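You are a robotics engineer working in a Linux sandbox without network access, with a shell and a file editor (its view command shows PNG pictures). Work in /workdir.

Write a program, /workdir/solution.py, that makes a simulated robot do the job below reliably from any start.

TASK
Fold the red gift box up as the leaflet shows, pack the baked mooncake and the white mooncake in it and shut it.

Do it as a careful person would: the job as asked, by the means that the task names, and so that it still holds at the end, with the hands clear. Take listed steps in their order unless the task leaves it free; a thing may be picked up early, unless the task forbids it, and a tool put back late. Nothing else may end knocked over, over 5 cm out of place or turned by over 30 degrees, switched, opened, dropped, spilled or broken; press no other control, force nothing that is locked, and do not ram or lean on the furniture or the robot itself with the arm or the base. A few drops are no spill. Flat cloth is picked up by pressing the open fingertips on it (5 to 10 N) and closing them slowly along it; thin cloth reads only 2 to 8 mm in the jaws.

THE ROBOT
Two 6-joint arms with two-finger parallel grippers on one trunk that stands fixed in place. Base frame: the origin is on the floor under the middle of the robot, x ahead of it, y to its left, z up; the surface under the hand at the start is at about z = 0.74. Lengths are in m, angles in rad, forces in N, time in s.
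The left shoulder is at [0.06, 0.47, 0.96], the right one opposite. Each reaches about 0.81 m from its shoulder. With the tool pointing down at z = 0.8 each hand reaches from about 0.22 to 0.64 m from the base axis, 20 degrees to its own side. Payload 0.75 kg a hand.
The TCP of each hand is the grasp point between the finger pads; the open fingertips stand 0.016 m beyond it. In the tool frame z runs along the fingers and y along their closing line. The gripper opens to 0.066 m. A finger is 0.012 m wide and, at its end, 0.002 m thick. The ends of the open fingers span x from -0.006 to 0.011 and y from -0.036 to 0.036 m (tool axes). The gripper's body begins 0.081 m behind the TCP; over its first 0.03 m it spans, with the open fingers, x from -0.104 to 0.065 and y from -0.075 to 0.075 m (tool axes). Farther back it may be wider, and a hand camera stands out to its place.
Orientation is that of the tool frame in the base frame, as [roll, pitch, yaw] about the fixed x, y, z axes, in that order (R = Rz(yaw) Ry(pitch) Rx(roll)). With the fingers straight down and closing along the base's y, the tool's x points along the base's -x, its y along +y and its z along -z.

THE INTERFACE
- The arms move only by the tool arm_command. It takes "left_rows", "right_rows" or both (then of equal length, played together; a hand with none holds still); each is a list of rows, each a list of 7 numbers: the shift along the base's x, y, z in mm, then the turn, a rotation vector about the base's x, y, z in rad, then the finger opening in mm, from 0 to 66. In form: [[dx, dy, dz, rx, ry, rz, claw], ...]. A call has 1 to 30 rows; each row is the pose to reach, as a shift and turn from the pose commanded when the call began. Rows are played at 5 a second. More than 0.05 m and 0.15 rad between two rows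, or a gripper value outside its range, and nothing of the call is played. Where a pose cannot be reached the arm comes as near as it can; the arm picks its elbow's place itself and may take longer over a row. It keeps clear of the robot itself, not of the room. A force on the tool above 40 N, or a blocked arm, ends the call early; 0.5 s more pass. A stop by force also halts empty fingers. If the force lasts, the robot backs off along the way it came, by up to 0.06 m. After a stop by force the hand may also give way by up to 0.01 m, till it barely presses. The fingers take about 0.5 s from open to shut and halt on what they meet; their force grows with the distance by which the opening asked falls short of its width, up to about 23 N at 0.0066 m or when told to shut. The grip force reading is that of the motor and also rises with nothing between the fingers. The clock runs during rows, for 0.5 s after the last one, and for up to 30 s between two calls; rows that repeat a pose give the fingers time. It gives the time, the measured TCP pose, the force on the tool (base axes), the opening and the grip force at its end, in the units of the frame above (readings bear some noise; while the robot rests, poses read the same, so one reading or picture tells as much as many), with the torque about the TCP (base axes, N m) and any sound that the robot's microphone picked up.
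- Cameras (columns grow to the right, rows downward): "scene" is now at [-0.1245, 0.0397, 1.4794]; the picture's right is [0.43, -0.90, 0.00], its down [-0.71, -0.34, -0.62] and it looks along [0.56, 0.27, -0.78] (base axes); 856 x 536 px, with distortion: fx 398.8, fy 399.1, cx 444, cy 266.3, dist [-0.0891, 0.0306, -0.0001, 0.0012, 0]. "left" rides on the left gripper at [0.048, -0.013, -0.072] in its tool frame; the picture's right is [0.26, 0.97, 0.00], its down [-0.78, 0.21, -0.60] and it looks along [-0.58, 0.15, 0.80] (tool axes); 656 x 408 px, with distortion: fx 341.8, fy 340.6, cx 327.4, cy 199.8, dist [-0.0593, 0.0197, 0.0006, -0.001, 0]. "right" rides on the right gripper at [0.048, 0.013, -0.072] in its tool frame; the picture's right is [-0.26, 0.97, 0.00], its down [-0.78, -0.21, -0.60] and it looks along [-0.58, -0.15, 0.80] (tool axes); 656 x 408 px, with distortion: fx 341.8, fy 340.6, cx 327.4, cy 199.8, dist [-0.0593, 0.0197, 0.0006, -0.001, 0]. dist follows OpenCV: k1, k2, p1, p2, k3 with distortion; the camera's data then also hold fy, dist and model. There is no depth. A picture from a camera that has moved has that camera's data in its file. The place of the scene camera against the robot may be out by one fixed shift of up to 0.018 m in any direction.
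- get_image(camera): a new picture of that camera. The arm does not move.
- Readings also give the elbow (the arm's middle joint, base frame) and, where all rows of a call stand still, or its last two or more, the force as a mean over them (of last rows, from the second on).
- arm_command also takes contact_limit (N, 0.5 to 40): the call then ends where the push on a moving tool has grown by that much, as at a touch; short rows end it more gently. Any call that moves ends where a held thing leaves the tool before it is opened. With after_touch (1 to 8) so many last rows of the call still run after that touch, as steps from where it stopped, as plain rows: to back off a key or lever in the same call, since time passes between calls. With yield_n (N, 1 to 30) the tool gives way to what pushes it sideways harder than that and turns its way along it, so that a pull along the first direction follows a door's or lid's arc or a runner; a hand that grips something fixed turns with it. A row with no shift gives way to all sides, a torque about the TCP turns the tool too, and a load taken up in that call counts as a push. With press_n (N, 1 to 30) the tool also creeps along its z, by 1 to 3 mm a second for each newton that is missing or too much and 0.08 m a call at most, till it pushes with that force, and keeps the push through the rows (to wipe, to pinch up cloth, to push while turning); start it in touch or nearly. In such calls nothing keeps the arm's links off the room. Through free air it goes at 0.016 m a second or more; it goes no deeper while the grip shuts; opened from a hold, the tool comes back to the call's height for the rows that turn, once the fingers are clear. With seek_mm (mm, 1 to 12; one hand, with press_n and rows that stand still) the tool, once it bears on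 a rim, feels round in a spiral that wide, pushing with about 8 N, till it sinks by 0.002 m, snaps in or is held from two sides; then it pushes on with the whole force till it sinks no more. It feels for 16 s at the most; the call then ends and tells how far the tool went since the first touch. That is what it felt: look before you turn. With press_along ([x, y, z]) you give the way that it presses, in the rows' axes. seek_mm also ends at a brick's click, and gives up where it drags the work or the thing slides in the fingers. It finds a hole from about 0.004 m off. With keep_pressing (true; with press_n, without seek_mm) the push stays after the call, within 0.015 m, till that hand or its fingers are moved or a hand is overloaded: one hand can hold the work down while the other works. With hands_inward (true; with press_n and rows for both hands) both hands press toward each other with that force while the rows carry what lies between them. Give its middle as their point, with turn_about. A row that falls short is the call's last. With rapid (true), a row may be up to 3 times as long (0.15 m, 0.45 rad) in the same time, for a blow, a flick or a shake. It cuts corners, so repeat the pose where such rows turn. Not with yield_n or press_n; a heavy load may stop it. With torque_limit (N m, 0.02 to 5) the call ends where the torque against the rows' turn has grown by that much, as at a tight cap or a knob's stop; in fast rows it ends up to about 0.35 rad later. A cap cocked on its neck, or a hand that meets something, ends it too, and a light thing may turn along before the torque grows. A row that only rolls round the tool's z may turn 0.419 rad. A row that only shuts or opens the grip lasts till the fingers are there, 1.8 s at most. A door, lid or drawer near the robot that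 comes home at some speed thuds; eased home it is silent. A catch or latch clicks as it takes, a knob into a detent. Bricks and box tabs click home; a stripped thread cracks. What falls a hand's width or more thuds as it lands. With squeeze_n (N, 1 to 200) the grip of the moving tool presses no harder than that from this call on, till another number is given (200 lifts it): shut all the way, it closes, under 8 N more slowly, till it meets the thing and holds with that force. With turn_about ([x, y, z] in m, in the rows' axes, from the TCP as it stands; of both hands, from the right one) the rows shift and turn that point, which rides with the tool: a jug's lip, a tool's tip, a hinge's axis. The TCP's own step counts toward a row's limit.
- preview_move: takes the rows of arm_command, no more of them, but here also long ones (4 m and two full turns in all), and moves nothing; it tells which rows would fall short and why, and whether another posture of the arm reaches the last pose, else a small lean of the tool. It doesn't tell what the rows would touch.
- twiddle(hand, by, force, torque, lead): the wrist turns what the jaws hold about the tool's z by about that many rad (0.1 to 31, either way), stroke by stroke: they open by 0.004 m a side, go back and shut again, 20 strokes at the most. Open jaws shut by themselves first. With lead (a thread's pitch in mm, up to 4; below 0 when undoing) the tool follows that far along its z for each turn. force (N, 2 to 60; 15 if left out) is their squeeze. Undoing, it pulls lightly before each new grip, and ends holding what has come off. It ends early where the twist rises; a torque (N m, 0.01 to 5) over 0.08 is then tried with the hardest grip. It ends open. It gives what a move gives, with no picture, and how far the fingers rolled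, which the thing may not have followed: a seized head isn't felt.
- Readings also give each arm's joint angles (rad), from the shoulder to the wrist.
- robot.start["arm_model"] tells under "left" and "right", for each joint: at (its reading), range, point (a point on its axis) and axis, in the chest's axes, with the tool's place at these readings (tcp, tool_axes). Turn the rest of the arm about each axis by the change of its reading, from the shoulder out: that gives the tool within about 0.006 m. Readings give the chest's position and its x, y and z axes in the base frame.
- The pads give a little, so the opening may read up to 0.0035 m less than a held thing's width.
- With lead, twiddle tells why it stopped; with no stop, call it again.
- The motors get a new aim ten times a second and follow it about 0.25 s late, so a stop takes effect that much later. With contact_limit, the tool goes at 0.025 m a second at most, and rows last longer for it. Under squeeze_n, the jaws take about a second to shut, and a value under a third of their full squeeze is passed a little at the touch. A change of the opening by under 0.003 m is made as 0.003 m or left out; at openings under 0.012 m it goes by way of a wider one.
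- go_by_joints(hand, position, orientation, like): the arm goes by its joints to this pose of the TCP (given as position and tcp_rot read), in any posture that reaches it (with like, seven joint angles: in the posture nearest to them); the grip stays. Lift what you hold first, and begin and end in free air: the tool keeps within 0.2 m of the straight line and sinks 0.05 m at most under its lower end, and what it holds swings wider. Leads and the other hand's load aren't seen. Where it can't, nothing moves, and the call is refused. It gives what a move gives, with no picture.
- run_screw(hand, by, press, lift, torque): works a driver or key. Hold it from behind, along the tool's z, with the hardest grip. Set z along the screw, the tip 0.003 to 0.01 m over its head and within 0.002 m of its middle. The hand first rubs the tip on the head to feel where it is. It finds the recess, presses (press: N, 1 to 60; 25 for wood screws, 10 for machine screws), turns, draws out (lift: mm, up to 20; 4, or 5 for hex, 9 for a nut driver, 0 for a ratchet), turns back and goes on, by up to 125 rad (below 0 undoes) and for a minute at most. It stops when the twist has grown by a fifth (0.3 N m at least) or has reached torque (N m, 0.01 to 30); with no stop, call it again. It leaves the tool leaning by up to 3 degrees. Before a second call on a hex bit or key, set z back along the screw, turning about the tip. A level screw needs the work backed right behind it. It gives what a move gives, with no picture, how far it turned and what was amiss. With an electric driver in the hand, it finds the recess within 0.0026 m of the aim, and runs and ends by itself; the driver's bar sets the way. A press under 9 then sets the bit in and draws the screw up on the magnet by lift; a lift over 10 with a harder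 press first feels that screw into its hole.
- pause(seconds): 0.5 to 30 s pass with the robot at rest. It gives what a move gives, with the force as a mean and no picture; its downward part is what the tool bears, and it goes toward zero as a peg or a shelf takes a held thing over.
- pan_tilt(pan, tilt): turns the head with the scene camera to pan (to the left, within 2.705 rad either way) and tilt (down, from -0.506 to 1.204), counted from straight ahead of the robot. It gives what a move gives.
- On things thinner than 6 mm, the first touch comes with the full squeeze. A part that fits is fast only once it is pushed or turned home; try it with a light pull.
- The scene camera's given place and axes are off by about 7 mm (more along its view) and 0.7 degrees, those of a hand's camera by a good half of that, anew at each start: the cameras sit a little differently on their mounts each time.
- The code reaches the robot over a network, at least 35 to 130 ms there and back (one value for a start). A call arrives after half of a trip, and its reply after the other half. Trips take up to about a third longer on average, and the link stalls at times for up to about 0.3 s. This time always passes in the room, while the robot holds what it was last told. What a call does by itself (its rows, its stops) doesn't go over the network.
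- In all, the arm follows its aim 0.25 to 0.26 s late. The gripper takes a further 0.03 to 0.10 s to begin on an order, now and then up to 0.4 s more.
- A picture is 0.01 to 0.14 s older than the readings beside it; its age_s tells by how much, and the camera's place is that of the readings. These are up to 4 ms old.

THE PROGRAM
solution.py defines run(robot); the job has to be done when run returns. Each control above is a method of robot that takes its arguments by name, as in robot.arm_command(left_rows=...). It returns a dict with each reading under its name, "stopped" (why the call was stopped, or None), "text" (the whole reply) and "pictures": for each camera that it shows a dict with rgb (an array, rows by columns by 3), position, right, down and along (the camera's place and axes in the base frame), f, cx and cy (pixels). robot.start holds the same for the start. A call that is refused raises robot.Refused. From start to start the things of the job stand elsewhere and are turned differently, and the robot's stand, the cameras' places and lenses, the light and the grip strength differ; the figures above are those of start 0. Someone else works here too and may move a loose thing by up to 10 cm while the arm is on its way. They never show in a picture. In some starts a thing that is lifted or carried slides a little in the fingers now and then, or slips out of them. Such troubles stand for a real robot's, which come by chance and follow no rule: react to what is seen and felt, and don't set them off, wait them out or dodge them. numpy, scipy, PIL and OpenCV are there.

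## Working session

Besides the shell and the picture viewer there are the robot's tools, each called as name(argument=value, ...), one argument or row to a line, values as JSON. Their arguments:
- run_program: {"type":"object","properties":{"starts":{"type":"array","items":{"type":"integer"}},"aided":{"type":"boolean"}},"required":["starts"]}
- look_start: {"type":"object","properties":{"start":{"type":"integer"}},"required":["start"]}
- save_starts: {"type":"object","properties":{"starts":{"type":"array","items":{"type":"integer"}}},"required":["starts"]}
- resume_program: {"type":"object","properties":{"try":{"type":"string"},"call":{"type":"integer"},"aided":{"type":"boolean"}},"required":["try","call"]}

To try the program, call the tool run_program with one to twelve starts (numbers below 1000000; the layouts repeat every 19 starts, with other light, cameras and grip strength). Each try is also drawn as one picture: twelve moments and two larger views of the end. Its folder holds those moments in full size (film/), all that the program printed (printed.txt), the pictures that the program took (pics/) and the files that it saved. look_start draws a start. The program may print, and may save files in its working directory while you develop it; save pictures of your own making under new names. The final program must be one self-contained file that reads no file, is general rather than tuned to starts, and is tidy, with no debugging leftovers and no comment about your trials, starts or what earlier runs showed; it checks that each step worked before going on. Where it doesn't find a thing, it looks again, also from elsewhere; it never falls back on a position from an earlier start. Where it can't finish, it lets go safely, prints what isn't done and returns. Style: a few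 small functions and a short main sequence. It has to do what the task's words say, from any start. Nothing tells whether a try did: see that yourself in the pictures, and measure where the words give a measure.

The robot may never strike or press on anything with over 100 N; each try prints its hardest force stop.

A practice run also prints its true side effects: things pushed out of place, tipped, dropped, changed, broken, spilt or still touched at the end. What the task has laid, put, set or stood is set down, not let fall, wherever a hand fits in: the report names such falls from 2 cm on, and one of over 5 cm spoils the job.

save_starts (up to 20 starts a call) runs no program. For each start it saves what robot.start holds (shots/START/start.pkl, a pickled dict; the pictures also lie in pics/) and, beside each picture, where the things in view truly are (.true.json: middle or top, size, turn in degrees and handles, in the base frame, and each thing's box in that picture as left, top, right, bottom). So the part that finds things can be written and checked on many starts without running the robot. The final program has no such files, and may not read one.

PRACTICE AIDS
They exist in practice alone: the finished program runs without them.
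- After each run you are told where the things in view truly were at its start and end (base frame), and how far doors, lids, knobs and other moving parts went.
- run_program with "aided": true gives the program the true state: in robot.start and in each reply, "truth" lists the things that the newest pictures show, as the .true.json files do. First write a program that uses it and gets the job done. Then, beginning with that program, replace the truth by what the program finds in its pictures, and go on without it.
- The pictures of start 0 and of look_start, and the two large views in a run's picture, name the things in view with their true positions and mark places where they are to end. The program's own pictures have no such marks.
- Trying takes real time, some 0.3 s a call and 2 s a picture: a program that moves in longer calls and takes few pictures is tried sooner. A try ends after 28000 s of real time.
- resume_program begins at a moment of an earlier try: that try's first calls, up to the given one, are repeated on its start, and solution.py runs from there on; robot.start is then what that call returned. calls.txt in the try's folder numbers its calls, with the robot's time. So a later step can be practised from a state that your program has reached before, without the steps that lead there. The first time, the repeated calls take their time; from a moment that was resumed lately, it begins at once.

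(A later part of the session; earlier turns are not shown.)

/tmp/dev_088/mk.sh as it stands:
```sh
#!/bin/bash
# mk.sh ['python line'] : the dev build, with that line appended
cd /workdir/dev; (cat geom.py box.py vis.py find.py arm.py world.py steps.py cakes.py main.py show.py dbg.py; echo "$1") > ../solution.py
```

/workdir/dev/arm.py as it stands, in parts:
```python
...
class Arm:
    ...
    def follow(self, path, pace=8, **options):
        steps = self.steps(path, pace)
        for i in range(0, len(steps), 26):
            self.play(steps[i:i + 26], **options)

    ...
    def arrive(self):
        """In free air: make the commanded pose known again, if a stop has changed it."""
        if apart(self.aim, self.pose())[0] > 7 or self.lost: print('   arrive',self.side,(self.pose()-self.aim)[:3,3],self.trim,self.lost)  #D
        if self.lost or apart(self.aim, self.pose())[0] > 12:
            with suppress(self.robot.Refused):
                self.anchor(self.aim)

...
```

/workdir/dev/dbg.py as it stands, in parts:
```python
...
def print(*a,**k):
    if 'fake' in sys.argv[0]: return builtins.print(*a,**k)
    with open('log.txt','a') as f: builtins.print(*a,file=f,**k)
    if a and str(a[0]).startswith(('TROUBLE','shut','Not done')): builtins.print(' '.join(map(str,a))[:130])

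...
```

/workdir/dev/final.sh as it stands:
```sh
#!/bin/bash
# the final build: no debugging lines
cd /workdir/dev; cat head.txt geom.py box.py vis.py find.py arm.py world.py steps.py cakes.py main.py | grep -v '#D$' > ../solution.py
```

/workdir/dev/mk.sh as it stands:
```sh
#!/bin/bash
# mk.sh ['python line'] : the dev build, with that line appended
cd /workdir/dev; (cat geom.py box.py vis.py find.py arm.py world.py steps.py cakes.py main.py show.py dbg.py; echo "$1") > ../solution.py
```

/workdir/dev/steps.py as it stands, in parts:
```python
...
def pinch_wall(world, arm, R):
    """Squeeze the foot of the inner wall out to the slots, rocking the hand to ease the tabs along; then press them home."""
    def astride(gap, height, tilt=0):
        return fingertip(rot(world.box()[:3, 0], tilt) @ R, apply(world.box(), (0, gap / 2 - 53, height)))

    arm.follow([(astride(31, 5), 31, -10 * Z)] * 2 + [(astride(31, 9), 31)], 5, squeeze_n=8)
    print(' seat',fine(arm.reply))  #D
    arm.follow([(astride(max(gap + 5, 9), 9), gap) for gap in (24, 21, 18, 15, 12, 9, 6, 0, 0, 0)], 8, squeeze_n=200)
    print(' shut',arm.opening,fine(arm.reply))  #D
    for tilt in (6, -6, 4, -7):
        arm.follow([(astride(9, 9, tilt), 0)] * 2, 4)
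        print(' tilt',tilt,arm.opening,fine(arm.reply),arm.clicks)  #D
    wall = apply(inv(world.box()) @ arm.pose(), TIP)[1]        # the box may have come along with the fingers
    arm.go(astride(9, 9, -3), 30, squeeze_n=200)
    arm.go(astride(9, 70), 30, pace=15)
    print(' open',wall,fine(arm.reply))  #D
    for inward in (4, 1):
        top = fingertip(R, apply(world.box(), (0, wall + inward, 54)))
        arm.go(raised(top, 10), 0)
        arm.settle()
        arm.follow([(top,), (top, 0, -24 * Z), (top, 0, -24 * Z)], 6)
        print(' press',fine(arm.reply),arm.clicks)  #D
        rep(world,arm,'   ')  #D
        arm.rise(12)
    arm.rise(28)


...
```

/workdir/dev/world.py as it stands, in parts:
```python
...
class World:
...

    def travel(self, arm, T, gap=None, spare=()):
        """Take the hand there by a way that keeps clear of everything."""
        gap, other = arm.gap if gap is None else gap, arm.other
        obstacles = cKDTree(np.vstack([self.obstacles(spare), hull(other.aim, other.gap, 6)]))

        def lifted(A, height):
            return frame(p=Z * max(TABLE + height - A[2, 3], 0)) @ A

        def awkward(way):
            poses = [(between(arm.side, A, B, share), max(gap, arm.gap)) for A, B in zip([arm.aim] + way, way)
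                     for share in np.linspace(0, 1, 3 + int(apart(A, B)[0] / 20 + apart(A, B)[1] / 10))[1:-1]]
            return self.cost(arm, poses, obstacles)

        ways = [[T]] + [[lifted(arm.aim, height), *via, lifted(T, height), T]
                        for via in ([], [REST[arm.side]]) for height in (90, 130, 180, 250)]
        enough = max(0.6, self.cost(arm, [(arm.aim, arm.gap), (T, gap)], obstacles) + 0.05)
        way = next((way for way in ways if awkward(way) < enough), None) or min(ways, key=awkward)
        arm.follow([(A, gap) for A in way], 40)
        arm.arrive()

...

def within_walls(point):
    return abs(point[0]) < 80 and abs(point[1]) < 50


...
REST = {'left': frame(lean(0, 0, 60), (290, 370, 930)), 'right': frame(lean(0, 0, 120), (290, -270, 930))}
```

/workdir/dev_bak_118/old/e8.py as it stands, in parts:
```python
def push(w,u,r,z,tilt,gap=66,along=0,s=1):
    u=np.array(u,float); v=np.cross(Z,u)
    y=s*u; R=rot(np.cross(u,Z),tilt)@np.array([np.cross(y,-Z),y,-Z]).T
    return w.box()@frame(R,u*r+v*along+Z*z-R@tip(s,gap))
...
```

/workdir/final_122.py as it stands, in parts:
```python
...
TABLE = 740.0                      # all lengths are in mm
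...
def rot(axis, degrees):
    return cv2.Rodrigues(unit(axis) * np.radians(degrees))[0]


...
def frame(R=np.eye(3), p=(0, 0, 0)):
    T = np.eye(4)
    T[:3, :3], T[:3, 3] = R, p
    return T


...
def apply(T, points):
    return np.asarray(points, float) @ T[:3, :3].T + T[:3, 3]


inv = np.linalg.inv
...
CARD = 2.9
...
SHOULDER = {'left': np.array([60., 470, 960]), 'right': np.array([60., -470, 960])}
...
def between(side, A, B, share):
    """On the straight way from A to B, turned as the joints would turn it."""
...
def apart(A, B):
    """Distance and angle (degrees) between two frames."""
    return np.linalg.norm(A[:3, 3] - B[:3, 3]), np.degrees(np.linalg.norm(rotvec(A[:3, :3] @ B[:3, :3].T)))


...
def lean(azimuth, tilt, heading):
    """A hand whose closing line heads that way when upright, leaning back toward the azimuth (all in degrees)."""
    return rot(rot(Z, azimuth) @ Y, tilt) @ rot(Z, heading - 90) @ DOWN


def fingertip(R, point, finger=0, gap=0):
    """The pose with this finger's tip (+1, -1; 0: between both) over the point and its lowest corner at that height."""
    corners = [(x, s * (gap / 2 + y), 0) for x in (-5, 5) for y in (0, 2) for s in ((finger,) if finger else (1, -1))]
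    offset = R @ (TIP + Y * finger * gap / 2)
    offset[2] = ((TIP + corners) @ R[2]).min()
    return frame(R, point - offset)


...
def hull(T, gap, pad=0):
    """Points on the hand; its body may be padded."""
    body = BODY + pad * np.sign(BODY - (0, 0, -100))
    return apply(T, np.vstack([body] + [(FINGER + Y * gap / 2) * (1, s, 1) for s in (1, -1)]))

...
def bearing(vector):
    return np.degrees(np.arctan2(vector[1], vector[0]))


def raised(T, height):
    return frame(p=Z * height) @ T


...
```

View /tmp/a.png

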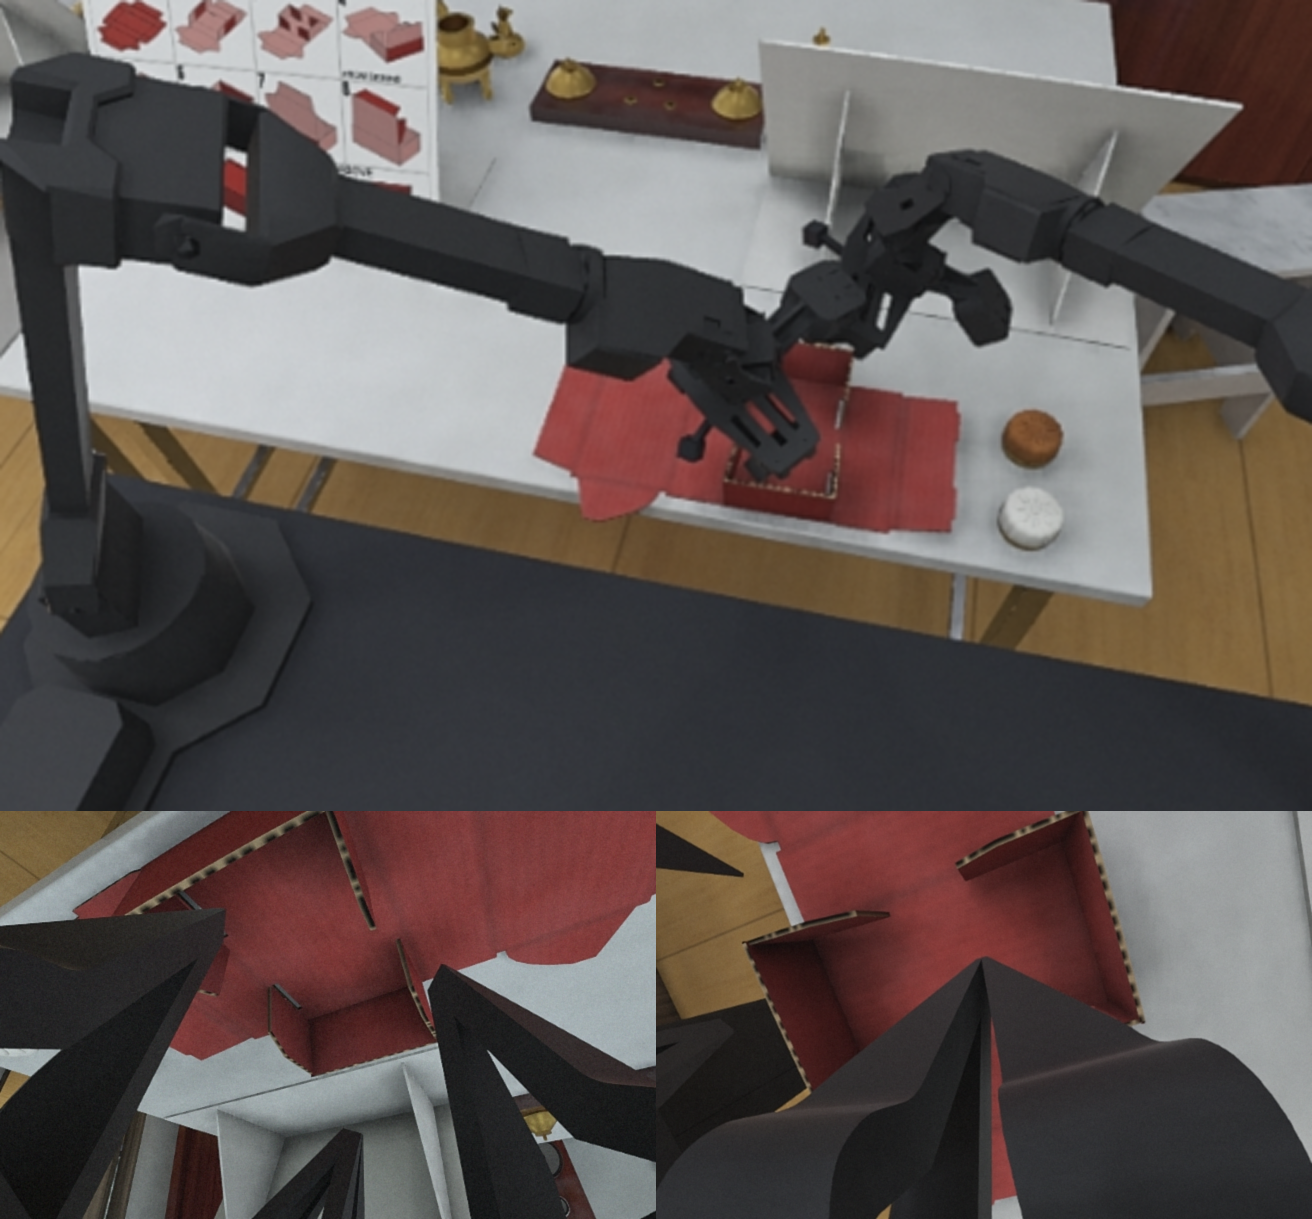

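```bash
cd /workdir; cat > /tmp/rep.py <<'E'
import sys; sys.path.insert(0,'/workdir')
from final_122 import *
np.set_printoptions(precision=1,suppress=True)
P=lambda p,r: frame(Rotation.from_euler('xyz',r).as_matrix(),p)
L=P((322.8,72.8,845.5),(3.039,0.33,2.506)); R=P((426.9,34.7,872.3),(-3.091,-0.48,1.374))
def gap(A,ga,B,gb,pad=0):
    a,b=hull(A,ga),hull(B,gb,pad); d,i=cKDTree(b).query(a); k=d.argmin()
    return round(d[k],1), apply(inv(A),a[k]), apply(inv(B),b[i[k]])
print('at stop',gap(R,0,L,66))
box=frame(rot(Z,1),(396,44,740))
home=bearing(SHOULDER['right']-box[:3,3]); print(home,R[:3,2],np.degrees(np.arccos(-R[2,2])),bearing(-R[:3,2]))
for spot in [(40,20),(40,-20),(0,-30),(45,62)]:
  point=apply(box,(*spot,CARD))
  for az in home+np.array([-50,-25,0,25,50]):
    for tilt in (30,40):
        T=raised(fingertip(lean(az,tilt,az+90),point),40)
        if apart(T,R)[1]<20:
            print(spot,round(az),tilt,T[:3,3],np.round(apart(T,R)),'start gap',gap(T,0,L,66,6)[0])
            for h in (0,90,130,180,250):
                lifted=lambda A: frame(p=Z*max(TABLE+h-A[2,3],0))@A
                way=[T,lifted(T),lifted(REST['right'])]
                print('    ',h,[min(gap(between('right',A,B,s),0,L,66,6)[0] for s in np.linspace(0,1,15)) for A,B in zip(way,way[1:])])
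E
python3 /tmp/rep.py; grep -n "park(" dev/*.py | grep -v '#D' | cut -c1-120; diff <(sed -n '/    def tour/,/    def inspect/p' dev_bak_110/world.py) <(sed -n '/    def tour/,/    def inspect/p' dev/world.py); cat dev/ff.sh
```

```text
at stop (np.float64(1.6), array([  22.,  -60., -100.]), array([-108. ,   -7.3, -100.7]))
-123.17250455315421 [ 0.   0.5 -0.9] 27.64246261535137 -95.01789710450443
(40, 20) -98 30 [434.   53.5 797.7] [77.  4.] start gap 20.3
     0 [np.float64(20.3), np.float64(12.7)]
     90 [np.float64(12.0), np.float64(3.5)]
     130 [np.float64(2.1), np.float64(4.5)]
     180 [np.float64(0.8), np.float64(2.7)]
     250 [np.float64(0.8), np.float64(22.9)]
(40, 20) -98 40 [433.8  51.5 796.2] [78. 13.] start gap 35.6
     0 [np.float64(35.6), np.float64(24.1)]
     90 [np.float64(17.0), np.float64(3.0)]
     130 [np.float64(2.4), np.float64(2.4)]
     180 [np.float64(0.9), np.float64(3.8)]
     250 [np.float64(1.2), np.float64(24.6)]
(40, -20) -98 30 [434.7  13.5 797.7] [78.  4.] start gap 41.6
     0 [np.float64(41.6), np.float64(30.3)]
     90 [np.float64(24.6), np.float64(12.2)]
     130 [np.float64(2.2), np.float64(2.2)]
     180 [np.float64(2.4), np.float64(4.7)]
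     250 [np.float64(2.9), np.float64(41.3)]
(40, -20) -98 40 [434.5  11.5 796.2] [80. 13.] start gap 55.4
     0 [np.float64(55.4), np.float64(44.1)]
     90 [np.float64(34.5), np.float64(25.4)]
     130 [np.float64(15.1), np.float64(15.1)]
     180 [np.float64(4.6), np.float64(5.6)]
     250 [np.float64(5.0), np.float64(42.3)]
(0, -30) -98 30 [394.9   2.8 797.7] [87.  4.] start gap 33.0
     0 [np.float64(33.0), np.float64(28.4)]
     90 [np.float64(8.8), np.float64(3.4)]
     130 [np.float64(1.6), np.float64(5.1)]
     180 [np.float64(2.0), np.float64(2.7)]
     250 [np.float64(2.9), np.float64(17.1)]
(0, -30) -98 40 [394.6   0.8 796.2] [89. 13.] start gap 42.3
     0 [np.float64(42.3), np.float64(42.3)]
     90 [np.float64(10.6), np.float64(10.6)]
     130 [np.float64(2.8), np.float64(6.6)]
     180 [np.float64(1.7), np.float64(3.7)]
     250 [np.float64(2.8), np.float64(18.0)]
(45, 62) -98 30 [438.3  95.5 797.7] [97.  4.] start gap 1.7
     0 [np.float64(1.7), np.float64(1.7)]
     90 [np.float64(1.1), np.float64(1.4)]
     130 [np.float64(1.7), np.float64(1.9)]
     180 [np.float64(1.7), np.float64(2.2)]
     250 [np.float64(1.7), np.float64(11.5)]
(45, 62) -98 40 [438.   93.6 796.2] [97. 13.] start gap 17.7
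     0 [np.float64(17.7), np.float64(7.1)]
     90 [np.float64(6.5), np.float64(2.0)]
     130 [np.float64(2.2), np.float64(1.2)]
     180 [np.float64(0.8), np.float64(1.5)]
     250 [np.float64(0.5), np.float64(11.5)]
dev/cakes.py:40:            world.park(arm.other)
dev/cakes.py:61:        world.park(arm.other)
dev/main.py:50:        world.park(arm)
dev/main.py:89:        world.park(arm)
dev/steps.py:72:    world.park(arm.other)
dev/steps.py:113:        world.park(arm.other)
dev/steps.py:328:    world.park(arm.other)
dev/steps.py:354:    world.park(arm)
dev/steps.py:461:        world.park(arm)
dev/steps.py:542:        world.park(arm)
dev/steps.py:592:    world.park(move.arm)
dev/steps.py:618:    world.park(arm)
dev/steps.py:742:    world.park(arm)
dev/world.py:140:        self.park(arm.other)
dev/world.py:169:            self.park(arm)
dev/world.py:265:    def park(self, arm):
2a3
>         self.park(arm.other)
#!/bin/bash
# offline runs, condensed
cd /tmp; for s in "$@"; do timeout 500 python3 -u /workdir/dev/fake.py $s > f$s.txt 2>&1 & done; wait; for s in "$@"; do echo "## $s"; grep -h "TROUBLE\|sim \|Error\|Not done\|plan  \|plan cake\|drag\|haul\|shove \[\|== " f$s.txt | grep -v "slide the\|plan shove" | sed 's/miss.*//; s/ cam [-0-9]*//g; s/ tilt [-0-9]* az [-0-9]*//g;s/ cost//g; s/lag.*\] \[/[/; s/ [a-z_]* [a-z+-]* *t=.*//; s/ [a-z_]* t=.*//; s/drag \[[^]]*\]/d/; s/shove \[[^]]*\]/s/; s/  */ /g' | awk '!/plan/ || /0\.[89]/' | cut -c1-100 | tr '\n' ';' ; echo; done
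```

```bash
cd /workdir/dev; nproc; grep -n "def travel" -B1 -A26 world.py | grep '#D'; sed -n '/^def push_lid/,/^def wing_grips/p;/^def lift_lid/,/^def lid_pushes/p;/^def stays_shut/,/^def lid_is_down/p' steps.py | grep -v '#D$'; grep -n "spare" *.py | grep travel; cp world.py /tmp/world_122.py
python3 - <<'E'
s=open('world.py').read()
old=s[s.index("    def travel(self"):s.index("def within_walls")]
new='''    def route(self, arm, T, gap):
        """The simplest way there that keeps clear of everything, else the least awkward; and how awkward it is."""
        hand = hull(arm.other.aim, arm.other.gap, 6)
        obstacles, hand = cKDTree(np.vstack([self.obstacles(), hand])), cKDTree(hand)

        def lifted(A, height):
            return frame(p=Z * max(TABLE + height - A[2, 3], 0)) @ A

        def awkward(way):
            poses = [(between(arm.side, A, B, share), max(gap, arm.gap)) for A, B in zip([arm.aim] + way, way)
                     for share in np.linspace(0, 1, 3 + int(apart(A, B)[0] / 20 + apart(A, B)[1] / 10))[1:-1]]
            cost = self.cost(arm, poses, obstacles)
            return cost + 20 * (cost > 0.6 and any(hand.query(hull(*pose))[0].min() < 7 for pose in poses))

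        backed = arm.aim @ frame(p=-70 * Z)
        ways = [[T]] + [[lifted(arm.aim, height), *via, lifted(T, height), T]
                        for via in ([], [REST[arm.side]]) for height in (90, 130, 180, 250)]
        ways += [[backed, *via, lifted(T, 130), T] for via in ([], [REST[arm.side]])]
        enough = max(0.6, self.cost(arm, [(arm.aim, arm.gap), (T, gap)], obstacles) + 0.05)
        way = next((way for way in ways if awkward(way) < enough), None) or min(ways, key=awkward)
        return way, awkward(way)

    def travel(self, arm, T, gap=None):
        gap = arm.gap if gap is None else gap
        way, cost = self.route(arm, T, gap)
        NEAR(self, arm, way, gap, cost)  #D
        arm.follow([(A, gap) for A in way], 40)
        arm.arrive()

    def park(self, arm):
        """Take the hand to its rest; where the other hand hems it in, that one goes first."""
        away = [hand for hand in (arm, arm.other) if apart(hand.aim, REST[hand.side])[0] > 20]
        if len(away) == 2 and not arm.other.push.any():
            own, other = (self.route(hand, REST[hand.side], hand.gap)[1] for hand in away)
            if own > max(other, 0.6):
                print('   other first %.2f %.2f'%(own,other))  #D
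                self.travel(arm.other, REST[arm.other.side])
        if arm in away:
            self.travel(arm, REST[arm.side])


'''
open('world.py','w').write(s.replace(old,new))
open('dbg.py','a').write('''def NEAR(w,arm,way,gap,cost):
    t=cKDTree(hull(arm.other.aim,arm.other.gap,6))
    d=min(t.query(hull(between(arm.side,A,B,s),max(gap,arm.gap)))[0].min() for A,B in zip([arm.aim]+way,way) for s in np.linspace(0,1,12))
    if d<14 or cost>1: print('   NEAR',arm.side,'%.1f cost %.2f ways %d'%(d,cost,len(way)))
''')
E
grep -n "travel(" *.py | grep -v "def travel" | awk -F'travel' '{print $2}' | grep -n "spare\|\[" | cut -c1-140
```

```text
2
def push_lid(world, move, holder):
    """Push the lid along the move's path; the holding hand pushes back, lest the box tip over toward it."""
    (T, gap, *_), behind = move.path[0], world.box()[:3, 1]
    world.park(move.arm)
    hold(world, holder, 22)
    world.travel(move.arm, frame(p=40 * behind) @ T, gap)
    move.arm.go(frame(p=12 * behind) @ T, pace=15)
    move.arm.settle()
    world.handled = ['back', 'lid']
    move.arm.follow(move.path[:4], 8)
    holder.arm.go(push=5.5 * behind - 22 * Z, pace=4)
    move.arm.follow(move.path[4:], 8)


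def wing_grips(world):
def lift_lid(world):
    """Take the flat lid by a wing and lift it so far that a finger gets under it afterwards."""
    move, holder = station(world, LID_Y, lambda: wing_grips(world))
    arm, path = move.arm, [T for T, _ in move.path]
    world.park(arm)
    hold(world, holder, 15)
    world.travel(arm, raised(path[0], 45), 24)
    world.handled = ['back']
    arm.go(path[0], pace=10)
    arm.follow([(path[0], 0)] * 3, 20, squeeze_n=8)
    arm.follow([(T,) for T in path[1:]], 8)
    arm.follow([(path[4],), (path[2],), (path[2], 24), (path[2],), (raised(path[2], 60),)], 12, squeeze_n=200)
    world.expect('back', 14, 6)
    return holder.arm


def lid_pushes(world):
def stays_shut(world, arm):
    """Whether the box looks shut. Till then the hands keep clear of a lid that has sprung open again."""
    def expect(shape):
        for name, angle in shape.items():
            world.expect(name, angle, 3)

    expect(SPRUNG)
    world.robot.pause(seconds=6)
    for _ in world.tour(arm, (), 3):
        expect(SHUT)
        if world.look(arm):
            return lid_is_down(world)
        expect(SPRUNG)
    return False


def lid_is_down(world):
world.py:245:    def travel(self, arm, T, gap=None, spare=()):
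7:(arm, frame(p=15 * out + 45 * Z) @ move.path[0][0], 66)
9:(arm, raised(move.path[0][0], 55), 66)
10:(arm, frame(p=12 * world.hinge('front')[:3, 0] + 30 * Z) @ move.path[0][0], 66)
13:(arm, raised(path[0], 45), 24)
15:(arm.other, REST[arm.other.side])
16:(arm, REST[arm.side])
```

```bash
cd /workdir/dev; grep -n "travel(" *.py | grep -v "def travel" | cut -c1-150; sed -n '728,746p' steps.py; ./mk.sh; cd /tmp; time (for s in 18 3; do timeout 400 python3 -u /workdir/dev/fake.py $s > f$s.txt 2>&1 & done; wait); for s in 18 3; do echo "## $s"; grep -h "TROUBLE\|sim \|Error\|Not done\|NEAR\|other first\|== " f$s.txt | sed 's/ t=.*//' | cut -c1-100 | tr '\n' ';'; echo; done
```

```text
cakes.py:25:        world.travel(arm, pose, 66)
cakes.py:65:        world.travel(arm, raised(grip(seen, *move.how), 45), 66)
main.py:7:        world.travel(world.right, frame(lean(0, 0, heading), (*spot, TABLE + 200)), 66)
steps.py:63:    world.travel(move.arm, raised(T, 25), gap)
steps.py:114:        world.travel(arm, raised(start, 60), 30)
steps.py:329:    world.travel(arm, raised(at(0, 3), 40), 66)
steps.py:356:    world.travel(arm, frame(p=15 * out + 45 * Z) @ move.path[0][0], 66)
steps.py:432:    world.travel(arm, raised(T, 45), gap)
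steps.py:463:        world.travel(arm, raised(move.path[0][0], 55), 66)
steps.py:546:            world.travel(arm, frame(p=12 * world.hinge('front')[:3, 0] + 30 * Z) @ move.path[0][0], 66)
steps.py:553:            world.travel(arm, fingertip(R, apply(world.box(), (0, -40, 70))), 40)
steps.py:594:    world.travel(move.arm, frame(p=40 * behind) @ T, gap)
steps.py:620:    world.travel(arm, raised(path[0], 45), 24)
world.py:145:                self.travel(arm, T, 66)
world.py:281:                self.travel(arm.other, REST[arm.other.side])
world.py:283:            self.travel(arm, REST[arm.side])
        rep(world,arm,' alone')  #D
        arm.go(*astride_lid(world, move.how, 172), -7 * Z, pace=5)
        rep(world,arm,' 172')  #D
        if (arm.pose() - arm.aim)[2, 3] < 7:
            break
        arm.go(*move.path[-1], pace=5)
        world.expect('flap', 60, 5)
    else:
        raise Trouble('the flap does not go in behind the front wall')
    arm.follow([(*astride_lid(world, move.how, total), -4 * Z) for total in (176, 180.5)], 5)
    arm.insist(-Z, 10)
    rep(world,arm,' down')  #D
    arm.follow([(frame(p=up * Z + back * world.box()[:3, 1]) @ arm.aim, 66) for up, back in ((10, 10), (60, 20), (100, 40))], 10)
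    world.loosen(5, 2)
    world.park(arm)


def stays_shut(world, arm):
    """Whether the box looks shut. Till then the hands keep clear of a lid that has sprung open again."""
## 18
== 0 get_bearings;== 1 lay_out;== 2 lift_edge top;== 3 crease side+;   NEAR right 13.1 cost 0.27 ways 1;== 4 crease side-;== 5 fold_ear fear+;   NEAR left 196.6 cost 1.05 ways 4;== 6 fold_ear bear+;== 7 fold_ear fear-;   other first 0.66 0.23;== 8 fold_ear bear-;   NEAR left 13.8 cost -0.03 ways 1;   other first 20.96 0.17;   NEAR left 13.2 cost 0.17 ways 1;== 9 crease front;== 10 lock_front;== 11 lift_edge wing+;   other first 0.63 0.16;   NEAR left 11.2 cost 0.16 ways 1;== 12 lift_edge wing-;== 13 lift_edge flap;== 14 crease wing+;== 15 crease wing-;== 16 crease flap;== 17 raise_back;== 18 pack_cake baked;== 19 pack_cake white;== 20 shut_lid;   other first 0.67 0.08;sim 1120.9999999999993 calls 576 pics 104 cpu 111.25197958946228;
## 3
== 0 get_bearings;== 1 lay_out;== 2 lift_edge top;== 3 crease side+;   NEAR right 12.9 cost 0.29 ways 1;== 4 crease side-;== 5 fold_ear fear+;   NEAR left 198.4 cost 1.05 ways 4;== 6 fold_ear bear+;== 7 fold_ear fear-;   other first 0.66 0.23;== 8 fold_ear bear-;   NEAR left 13.8 cost -0.03 ways 1;   other first 20.96 0.17;   NEAR left 13.2 cost 0.17 ways 1;== 9 crease front;== 10 lock_front;== 11 lift_edge wing+;   other first 0.63 0.16;   NEAR left 11.2 cost 0.16 ways 1;== 12 lift_edge wing-;== 13 lift_edge flap;== 14 crease wing+;== 15 crease wing-;== 16 crease flap;== 17 raise_back;== 18 pack_cake baked;== 19 pack_cake white;== 20 shut_lid;   other first 0.67 0.08;sim 1187.3999999999994 calls 595 pics 109 cpu 131.5825216770172;
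real	2m12.325s
user	3m35.024s
sys	0m25.016s
```

```bash
cd /workdir/dev; sed -n '/^def tuck_flap/,/^def lid_closers/p;/^def lower_lid/,/^def stays_shut/p' steps.py | grep -v '#D$' | head -75; sed -n '/^== 20/,$p' /tmp/f3.txt | cut -c1-110 | head -20
```

```text
def tuck_flap(world, move, helper, R, bend):
    """Bend the flap in against the finger behind the box, and lead its edge down behind the front wall."""
    arm, behind, force, down = move.arm, world.box()[:3, 1], 6.0, -move.arm.push[2]

    def on_flap(back, total, flap):
        return touching(world, 'flap', {'back': back, 'lid': total - back, 'flap': flap}, R, 225)

    def both(*stages):
        arm.play([(*astride_lid(world, move.how, low), -down * Z - push * behind) for low, *_, push in stages],
                 [(*on_flap(*angles), push * behind) for _, *angles, push in stages])

    flap, world.handled = world.angles['flap'], list(SHUT)
    over = on_flap(90, AJAR - 2, flap - 32)[0]
    helper.follow([(helper.aim,), (frame(p=8 * Z - 45 * behind) @ helper.aim,), (frame(p=-35 * behind) @ over,), (over,)], 14)
    both(*np.linspace((AJAR, 90, AJAR - 2, flap - 26, 0), (AJAR + 1, 90, AJAR, 80, 3), 8))
    bent, lowered = (AJAR + 1, 84, AJAR + 3, bend), (160, 89, 158, bend - 4)
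    both(*np.linspace((AJAR + 1, 90, AJAR, 80, 3), (*bent, force), 6))
    for _ in range(4):
        miss = (helper.aim - helper.pose() - arm.aim + arm.pose())[:3, 3] @ behind
        if miss < 1.5:
            break
        force += min(miss, 4)
        both(*[(*bent, force)] * 2)
    both(*np.linspace((*bent, force), (*lowered, 0.7 * force), 8))
    for _ in range(3):
        miss = (arm.pose() - arm.aim)[2, 3]
        if miss < 1:
            break
        down += min(miss, 3)
        both(*[(*lowered, 0.7 * force)] * 2)
    both(*np.linspace((*lowered, 0.7 * force), (163, 89, 157, 70, 0), 4))
    helper.go(frame(p=30 * Z - 30 * behind) @ helper.aim, pace=15)


def lid_closers(world):
def lower_lid(world):
    """Push the lid down; the other hand first holds the front wall, then tucks the flap in behind it."""
    move, holder = station(world, LID_Y, lambda: lid_closers(world))
    arm = move.arm
    push_lid(world, move, holder)
    for bend in (112, 118, 124):
        arm.insist(-Z, 12)
        tuck_flap(world, move, holder.arm, holder.path[0][0][:3, :3], bend)
        arm.go(*astride_lid(world, move.how, 172), -7 * Z, pace=5)
        if (arm.pose() - arm.aim)[2, 3] < 7:
            break
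        arm.go(*move.path[-1], pace=5)
        world.expect('flap', 60, 5)
    else:
        raise Trouble('the flap does not go in behind the front wall')
    arm.follow([(*astride_lid(world, move.how, total), -4 * Z) for total in (176, 180.5)], 5)
    arm.insist(-Z, 10)
    arm.follow([(frame(p=up * Z + back * world.box()[:3, 1]) @ arm.aim, 66) for up, back in ((10, 10), (60, 20), (100, 40))], 10)
    world.loosen(5, 2)
    world.park(arm)


def stays_shut(world, arm):
== 20 shut_lid t=1121 cpu 129 wall 130
  plan  | l cost 0.33 tilt 41 az 90 cam 180 | r cost 0.30 tilt 58 az -90 cam 90
   arrive right [1.5 1.9 6.7] [4. 1. 4.] False
       l err [ -5.   -2.2 -11. ] 6.0
       l err [-6.5 -4.5 -9.6] 6.0
       l err [ -6.3  -3.  -10.6] 6.0
       l err [ -4.    0.7 -12.7] 6.0
   other first 0.67 0.08
shut back=88 flap=84 lid=94 | 
sim 1187.3999999999994 calls 595 pics 109 cpu 131.5825216770172
```

```bash
cd /workdir/dev; sed -i 's/    for inward in (4, 1):/    for inward in (7, 4, 1, -2):/' steps.py; ./final.sh; cd ..; python3 -c "import solution"; python3 /tmp/chk.py | grep -v 'unused local'; diff final_122.py solution.py; grep -cE '#D|NEAR|INJECT' solution.py; cp solution.py final_124.py; cp -r dev dev_bak_124
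```

```text
unused globals {'run'}
stored never read set()
945,948c945,948
<     def travel(self, arm, T, gap=None, spare=()):
<         """Take the hand there by a way that keeps clear of everything."""
<         gap, other = arm.gap if gap is None else gap, arm.other
<         obstacles = cKDTree(np.vstack([self.obstacles(spare), hull(other.aim, other.gap, 6)]))
---
>     def route(self, arm, T, gap):
>         """The simplest way there that keeps clear of everything, else the least awkward; and how awkward it is."""
>         hand = hull(arm.other.aim, arm.other.gap, 6)
>         obstacles, hand = cKDTree(np.vstack([self.obstacles(), hand])), cKDTree(hand)
956c956,957
<             return self.cost(arm, poses, obstacles)
---
>             cost = self.cost(arm, poses, obstacles)
>             return cost + 20 * (cost > 0.6 and any(hand.query(hull(*pose))[0].min() < 7 for pose in poses))
957a959
>         backed = arm.aim @ frame(p=-70 * Z)
959a962
>         ways += [[backed, *via, lifted(T, 130), T] for via in ([], [REST[arm.side]])]
961a965,969
>         return way, awkward(way)
> 
>     def travel(self, arm, T, gap=None):
>         gap = arm.gap if gap is None else gap
>         way, cost = self.route(arm, T, gap)
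966c974,980
<         if apart(arm.aim, REST[arm.side])[0] > 20:
---
>         """Take the hand to its rest; where the other hand hems it in, that one goes first."""
>         away = [hand for hand in (arm, arm.other) if apart(hand.aim, REST[hand.side])[0] > 20]
>         if len(away) == 2 and not arm.other.push.any():
>             own, other = (self.route(hand, REST[hand.side], hand.gap)[1] for hand in away)
>             if own > max(other, 0.6):
>                 self.travel(arm.other, REST[arm.other.side])
>         if arm in away:
1474c1488
<     for inward in (4, 1):
---
>     for inward in (7, 4, 1, -2):
1
```

run_program(
  starts=[124,125,126,127,128,129,130,131,132,133,135,136],
  aided=false,
)

```text
start 124: the program ran to its end; ended at 1327 s after 571 calls; force stops 0; side effects: none; picture: runs/124_start124/film.png
truly, at the start (base frame, m): red gift box middle [0.44, 0.232, 0.741], turned -90.0 degrees; baked mooncake middle [0.429, 0.013, 0.755], turned 80.0 degrees; red gift box inside top [0.442, 0.232, 0.743], turned -90.0 degrees; white mooncake middle [0.443, -0.114, 0.755], turned 51.0 degrees; red gift box front wall middle [0.363, 0.232, 0.741], turned to -0.0 degrees (shut 90.0, open 0.0); red gift box wall top middle [0.334, 0.233, 0.741], turned to -0.0 degrees (shut 90.0, open 0.0); red gift box inner wall middle [0.305, 0.233, 0.741], turned to -0.0 degrees (shut 90.0, open 0.0); red gift box left front ear middle [0.363, 0.339, 0.741], turned to -0.0 degrees (shut 90.0, open 0.0); red gift box right front ear middle [0.362, 0.125, 0.741], turned to -0.0 degrees (shut 90.0, open 0.0); red gift box left side middle [0.44, 0.339, 0.741], turned to -0.0 degrees (shut 90.0, open 0.0); red gift box right side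 middle [0.439, 0.125, 0.741], turned to -0.0 degrees (shut 90.0, open 0.0); red gift box back wall middle [0.517, 0.232, 0.741], turned to -0.0 degrees (shut 90.0, open 0.0); red gift box left back ear middle [0.517, 0.339, 0.741], turned to 0.0 degrees (shut 90.0, open 0.0); red gift box right back ear middle [0.516, 0.125, 0.741], turned to 0.0 degrees (shut 90.0, open 0.0); red gift box lid middle [0.589, 0.231, 0.741], turned to -0.0 degrees (shut 90.0, open 0.0); red gift box left lid wing middle [0.592, 0.326, 0.741], turned to 0.0 degrees (shut 90.0, open 0.0)
truly, at the end (base frame, m): red gift box middle [0.407, 0.004, 0.741], turned 7.0 degrees; baked mooncake middle [0.327, -0.194, 0.755], turned 78.0 degrees; red gift box inside top [0.407, 0.005, 0.743], turned 7.0 degrees; white mooncake middle [0.421, -0.19, 0.755], turned 51.0 degrees; red gift box lid middle [0.389, 0.15, 0.759], turned to 6.2 degrees (shut 90.0, open 0.0); red gift box lid flap middle [0.381, 0.215, 0.775], turned to 0.9 degrees (shut 90.0, open 0.0); red gift box left lid wing middle [0.295, 0.141, 0.76], turned to 0.8 degrees (shut 90.0, open 0.0); red gift box left back ear middle [0.348, 0.046, 0.767], turned to 87.4 degrees (shut 90.0, open 0.0); red gift box back wall middle [0.397, 0.08, 0.745], turned to 7.3 degrees (shut 90.0, open 0.0); red gift box right lid wing middle [0.482, 0.164, 0.76], turned to 0.6 degrees (shut 90.0, open 0.0); red gift box right back ear middle [0.453, 0.057, 0.767], turned to 92.9 degrees (shut 90.0, open 0.0); red gift box left side middle [0.326, -0.006, 0.767], turned to 90.5 degrees (shut 90.0, open 0.0); red gift box right side middle [0.488, 0.014, 0.767], turned to 90.5 degrees (shut 90.0, open 0.0); red gift box inner wall middle [0.414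, -0.054, 0.792], turned to 70.0 degrees (shut 90.0, open 0.0); red gift box front wall middle [0.415, -0.064, 0.761], turned to 50.2 degrees (shut 90.0, open 0.0); red gift box wall top middle [0.417, -0.079, 0.784], turned to 49.7 degrees (shut 90.0, open 0.0)
truly, parts that move: red gift box front wall turns from 90 (shut) to 0 (open) degrees: -0 at the start, -0.2 to 90.6 on the way, 50.2 at the end; red gift box wall top turns from 90 (shut) to 0 (open) degrees: -0 at the start, -0 to 98.3 on the way, 49.7 at the end; red gift box inner wall turns from 90 (shut) to 0 (open) degrees: -0 at the start, -1.2 to 124.4 on the way, 70 at the end; red gift box left front ear turns from 90 (shut) to 0 (open) degrees: -0 at the start, -74.8 to 166.6 on the way, 89.2 at the end; red gift box right front ear turns from 90 (shut) to 0 (open) degrees: -0 at the start, -69.3 to 164.9 on the way, 89.1 at the end; red gift box left side turns from 90 (shut) to 0 (open) degrees: -0 at the start, -0 to 159.8 on the way, 90.5 at the end; red gift box right side turns from 90 (shut) to 0 (open) degrees: -0 at the start, -0 to 158.1 on the way, 90.5 at the end; red gift box back wall turns from 90 (shut) to 0 (open) degrees: -0 at the start, -0 to 28.7 on the way, 7.3 at the end
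Not done (the box is not where it was): lock_front, lift_edge wing+, lift_edge wing-, lift_edge flap, crease wing+, crease wing-, crease flap, raise_back, pack_cake baked, pack_cake white, shut_lid

start 125: the program ran to its end; ended at 1676 s after 774 calls; force stops 0; side effects: none; picture: runs/124_start125/film.png
truly, at the start (base frame, m): red gift box middle [0.384, 0.244, 0.741], turned 144.0 degrees; baked mooncake middle [0.442, -0.091, 0.755], turned -170.0 degrees; red gift box inside top [0.383, 0.243, 0.743], turned 144.0 degrees; white mooncake middle [0.365, -0.066, 0.755], turned 91.0 degrees; red gift box back wall middle [0.338, 0.182, 0.741], turned to -0.0 degrees (shut 90.0, open 0.0); red gift box right side middle [0.297, 0.308, 0.741], turned to -0.0 degrees (shut 90.0, open 0.0); red gift box right back ear middle [0.252, 0.246, 0.741], turned to 0.0 degrees (shut 90.0, open 0.0); red gift box lid middle [0.295, 0.124, 0.741], turned to -0.0 degrees (shut 90.0, open 0.0); red gift box front wall middle [0.429, 0.306, 0.741], turned to -0.0 degrees (shut 90.0, open 0.0); red gift box left side middle [0.47, 0.181, 0.741], turned to -0.0 degrees (shut 90.0, open 0.0); red gift box left back ear middle [0.424, 0.119, 0.741], turned to 0.0 degrees (shut 90.0, open 0.0); red gift box wall top middle [0.447, 0.33, 0.741], turned to -0.0 degrees (shut 90.0, open 0.0); red gift box right lid wing middle [0.218, 0.178, 0.741], turned to 0.0 degrees (shut 90.0, open 0.0); red gift box right front ear middle [0.343, 0.37, 0.741], turned to -0.0 degrees (shut 90.0, open 0.0); red gift box left lid wing middle [0.37, 0.066, 0.741], turned to 0.0 degrees (shut 90.0, open 0.0); red gift box lid flap middle [0.255, 0.07, 0.741], turned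 to -0.0 degrees (shut 90.0, open 0.0)
truly, at the end (base frame, m): red gift box middle [0.404, -0.077, 0.741], turned 0.0 degrees; red gift box wall top middle [0.405, -0.126, 0.793], turned to 87.0 degrees (shut 90.0, open 0.0); red gift box front wall middle [0.405, -0.129, 0.767], turned to 89.4 degrees (shut 90.0, open 0.0); red gift box inner wall middle [0.404, -0.122, 0.768], turned to 92.2 degrees (shut 90.0, open 0.0); red gift box lid flap middle [0.404, -0.117, 0.766], turned to 84.2 degrees (shut 90.0, open 0.0); red gift box left side middle [0.323, -0.078, 0.767], turned to 90.5 degrees (shut 90.0, open 0.0); red gift box left lid wing middle [0.328, -0.072, 0.772], turned to 91.8 degrees (shut 90.0, open 0.0); red gift box lid middle [0.404, -0.07, 0.79], turned to 95.5 degrees (shut 90.0, open 0.0); red gift box left back ear middle [0.351, -0.029, 0.767], turned to 89.5 degrees (shut 90.0, open 0.0); red gift box back wall middle [0.404, -0.025, 0.767], turned to 87.7 degrees (shut 90.0, open 0.0); red gift box right lid wing middle [0.48, -0.071, 0.772], turned to 95.8 degrees (shut 90.0, open 0.0); red gift box right side middle [0.486, -0.077, 0.767], turned to 90.4 degrees (shut 90.0, open 0.0); altar set leaflet middle [0.641, -0.18, 0.873], turned 90.0 degrees; gift box leaflet middle [0.649, 0.58, 0.873], turned -90.0 degrees
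truly, parts that move: red gift box back wall turns from 90 (shut) to 0 (open) degrees: -0 at the start, -0.2 to 90.5 on the way, 87.7 at the end; red gift box right side turns from 90 (shut) to 0 (open) degrees: -0 at the start, -0 to 160.6 on the way, 90.4 at the end; red gift box right back ear turns from 90 (shut) to 0 (open) degrees: 0 at the start, -77.2 to 166.7 on the way, 89.5 at the end; red gift box lid turns from 90 (shut) to 0 (open) degrees: -0 at the start, -0.3 to 95.5 on the way, 95.5 at the end; red gift box front wall turns from 90 (shut) to 0 (open) degrees: -0 at the start, -0.2 to 90.6 on the way, 89.4 at the end; red gift box left side turns from 90 (shut) to 0 (open) degrees: -0 at the start, -0 to 159.6 on the way, 90.5 at the end; red gift box left back ear turns from 90 (shut) to 0 (open) degrees: 0 at the start, -74.1 to 162.9 on the way, 89.5 at the end; red gift box wall top turns from 90 (shut) to 0 (open) degrees: -0 at the start, -0.1 to 98.3 on the way, 87 at the end

start 126: the program ran to its end; ended at 1528 s after 703 calls; force stops 0; side effects: none; picture: runs/124_start126/film.png
truly, at the start (base frame, m): red gift box middle [0.429, 0.289, 0.741], turned -61.0 degrees; baked mooncake middle [0.534, 0.003, 0.755], turned 86.0 degrees; red gift box inside top [0.43, 0.29, 0.743], turned -61.0 degrees; white mooncake middle [0.384, -0.065, 0.755], turned -170.0 degrees; red gift box left side middle [0.377, 0.382, 0.741], turned to -0.0 degrees (shut 90.0, open 0.0); red gift box left front ear middle [0.309, 0.344, 0.741], turned to -0.0 degrees (shut 90.0, open 0.0); red gift box left back ear middle [0.444, 0.42, 0.741], turned to 0.0 degrees (shut 90.0, open 0.0); red gift box front wall middle [0.361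, 0.251, 0.741], turned to -0.0 degrees (shut 90.0, open 0.0); red gift box back wall middle [0.496, 0.326, 0.741], turned to -0.0 degrees (shut 90.0, open 0.0); red gift box wall top middle [0.336, 0.237, 0.741], turned to -0.0 degrees (shut 90.0, open 0.0); red gift box left lid wing middle [0.515, 0.445, 0.741], turned to 0.0 degrees (shut 90.0, open 0.0); red gift box inner wall middle [0.311, 0.223, 0.741], turned to -0.0 degrees (shut 90.0, open 0.0); red gift box lid middle [0.559, 0.362, 0.741], turned to -0.0 degrees (shut 90.0, open 0.0); red gift box right side middle [0.481, 0.195, 0.741], turned to -0.0 degrees (shut 90.0, open 0.0); red gift box right front ear middle [0.414, 0.157, 0.741], turned to -0.0 degrees (shut 90.0, open 0.0); red gift box right back ear middle [0.548, 0.233, 0.741], turned to 0.0 degrees (shut 90.0, open 0.0)
truly, at the end (base frame, m): red gift box middle [0.404, -0.069, 0.741], turned 1.0 degrees; red gift box wall top middle [0.405, -0.118, 0.793], turned to 83.0 degrees (shut 90.0, open 0.0); red gift box front wall middle [0.405, -0.121, 0.767], turned to 89.5 degrees (shut 90.0, open 0.0); red gift box inner wall middle [0.405, -0.114, 0.768], turned to 96.1 degrees (shut 90.0, open 0.0); red gift box lid flap middle [0.405, -0.11, 0.77], turned to 86.6 degrees (shut 90.0, open 0.0); red gift box left side middle [0.323, -0.071, 0.767], turned to 90.4 degrees (shut 90.0, open 0.0); red gift box left lid wing middle [0.327, -0.066, 0.774], turned to 91.4 degrees (shut 90.0, open 0.0); red gift box lid middle [0.404, -0.062, 0.792], turned to 93.1 degrees (shut 90.0, open 0.0); red gift box left back ear middle [0.35, -0.022, 0.767], turned to 89.5 degrees (shut 90.0, open 0.0); red gift box right lid wing middle [0.478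, -0.063, 0.775], turned to 97.4 degrees (shut 90.0, open 0.0); red gift box back wall middle [0.402, -0.017, 0.767], turned to 87.6 degrees (shut 90.0, open 0.0); red gift box right side middle [0.485, -0.067, 0.767], turned to 90.5 degrees (shut 90.0, open 0.0); red gift box right back ear middle [0.455, -0.02, 0.767], turned to 89.5 degrees (shut 90.0, open 0.0)
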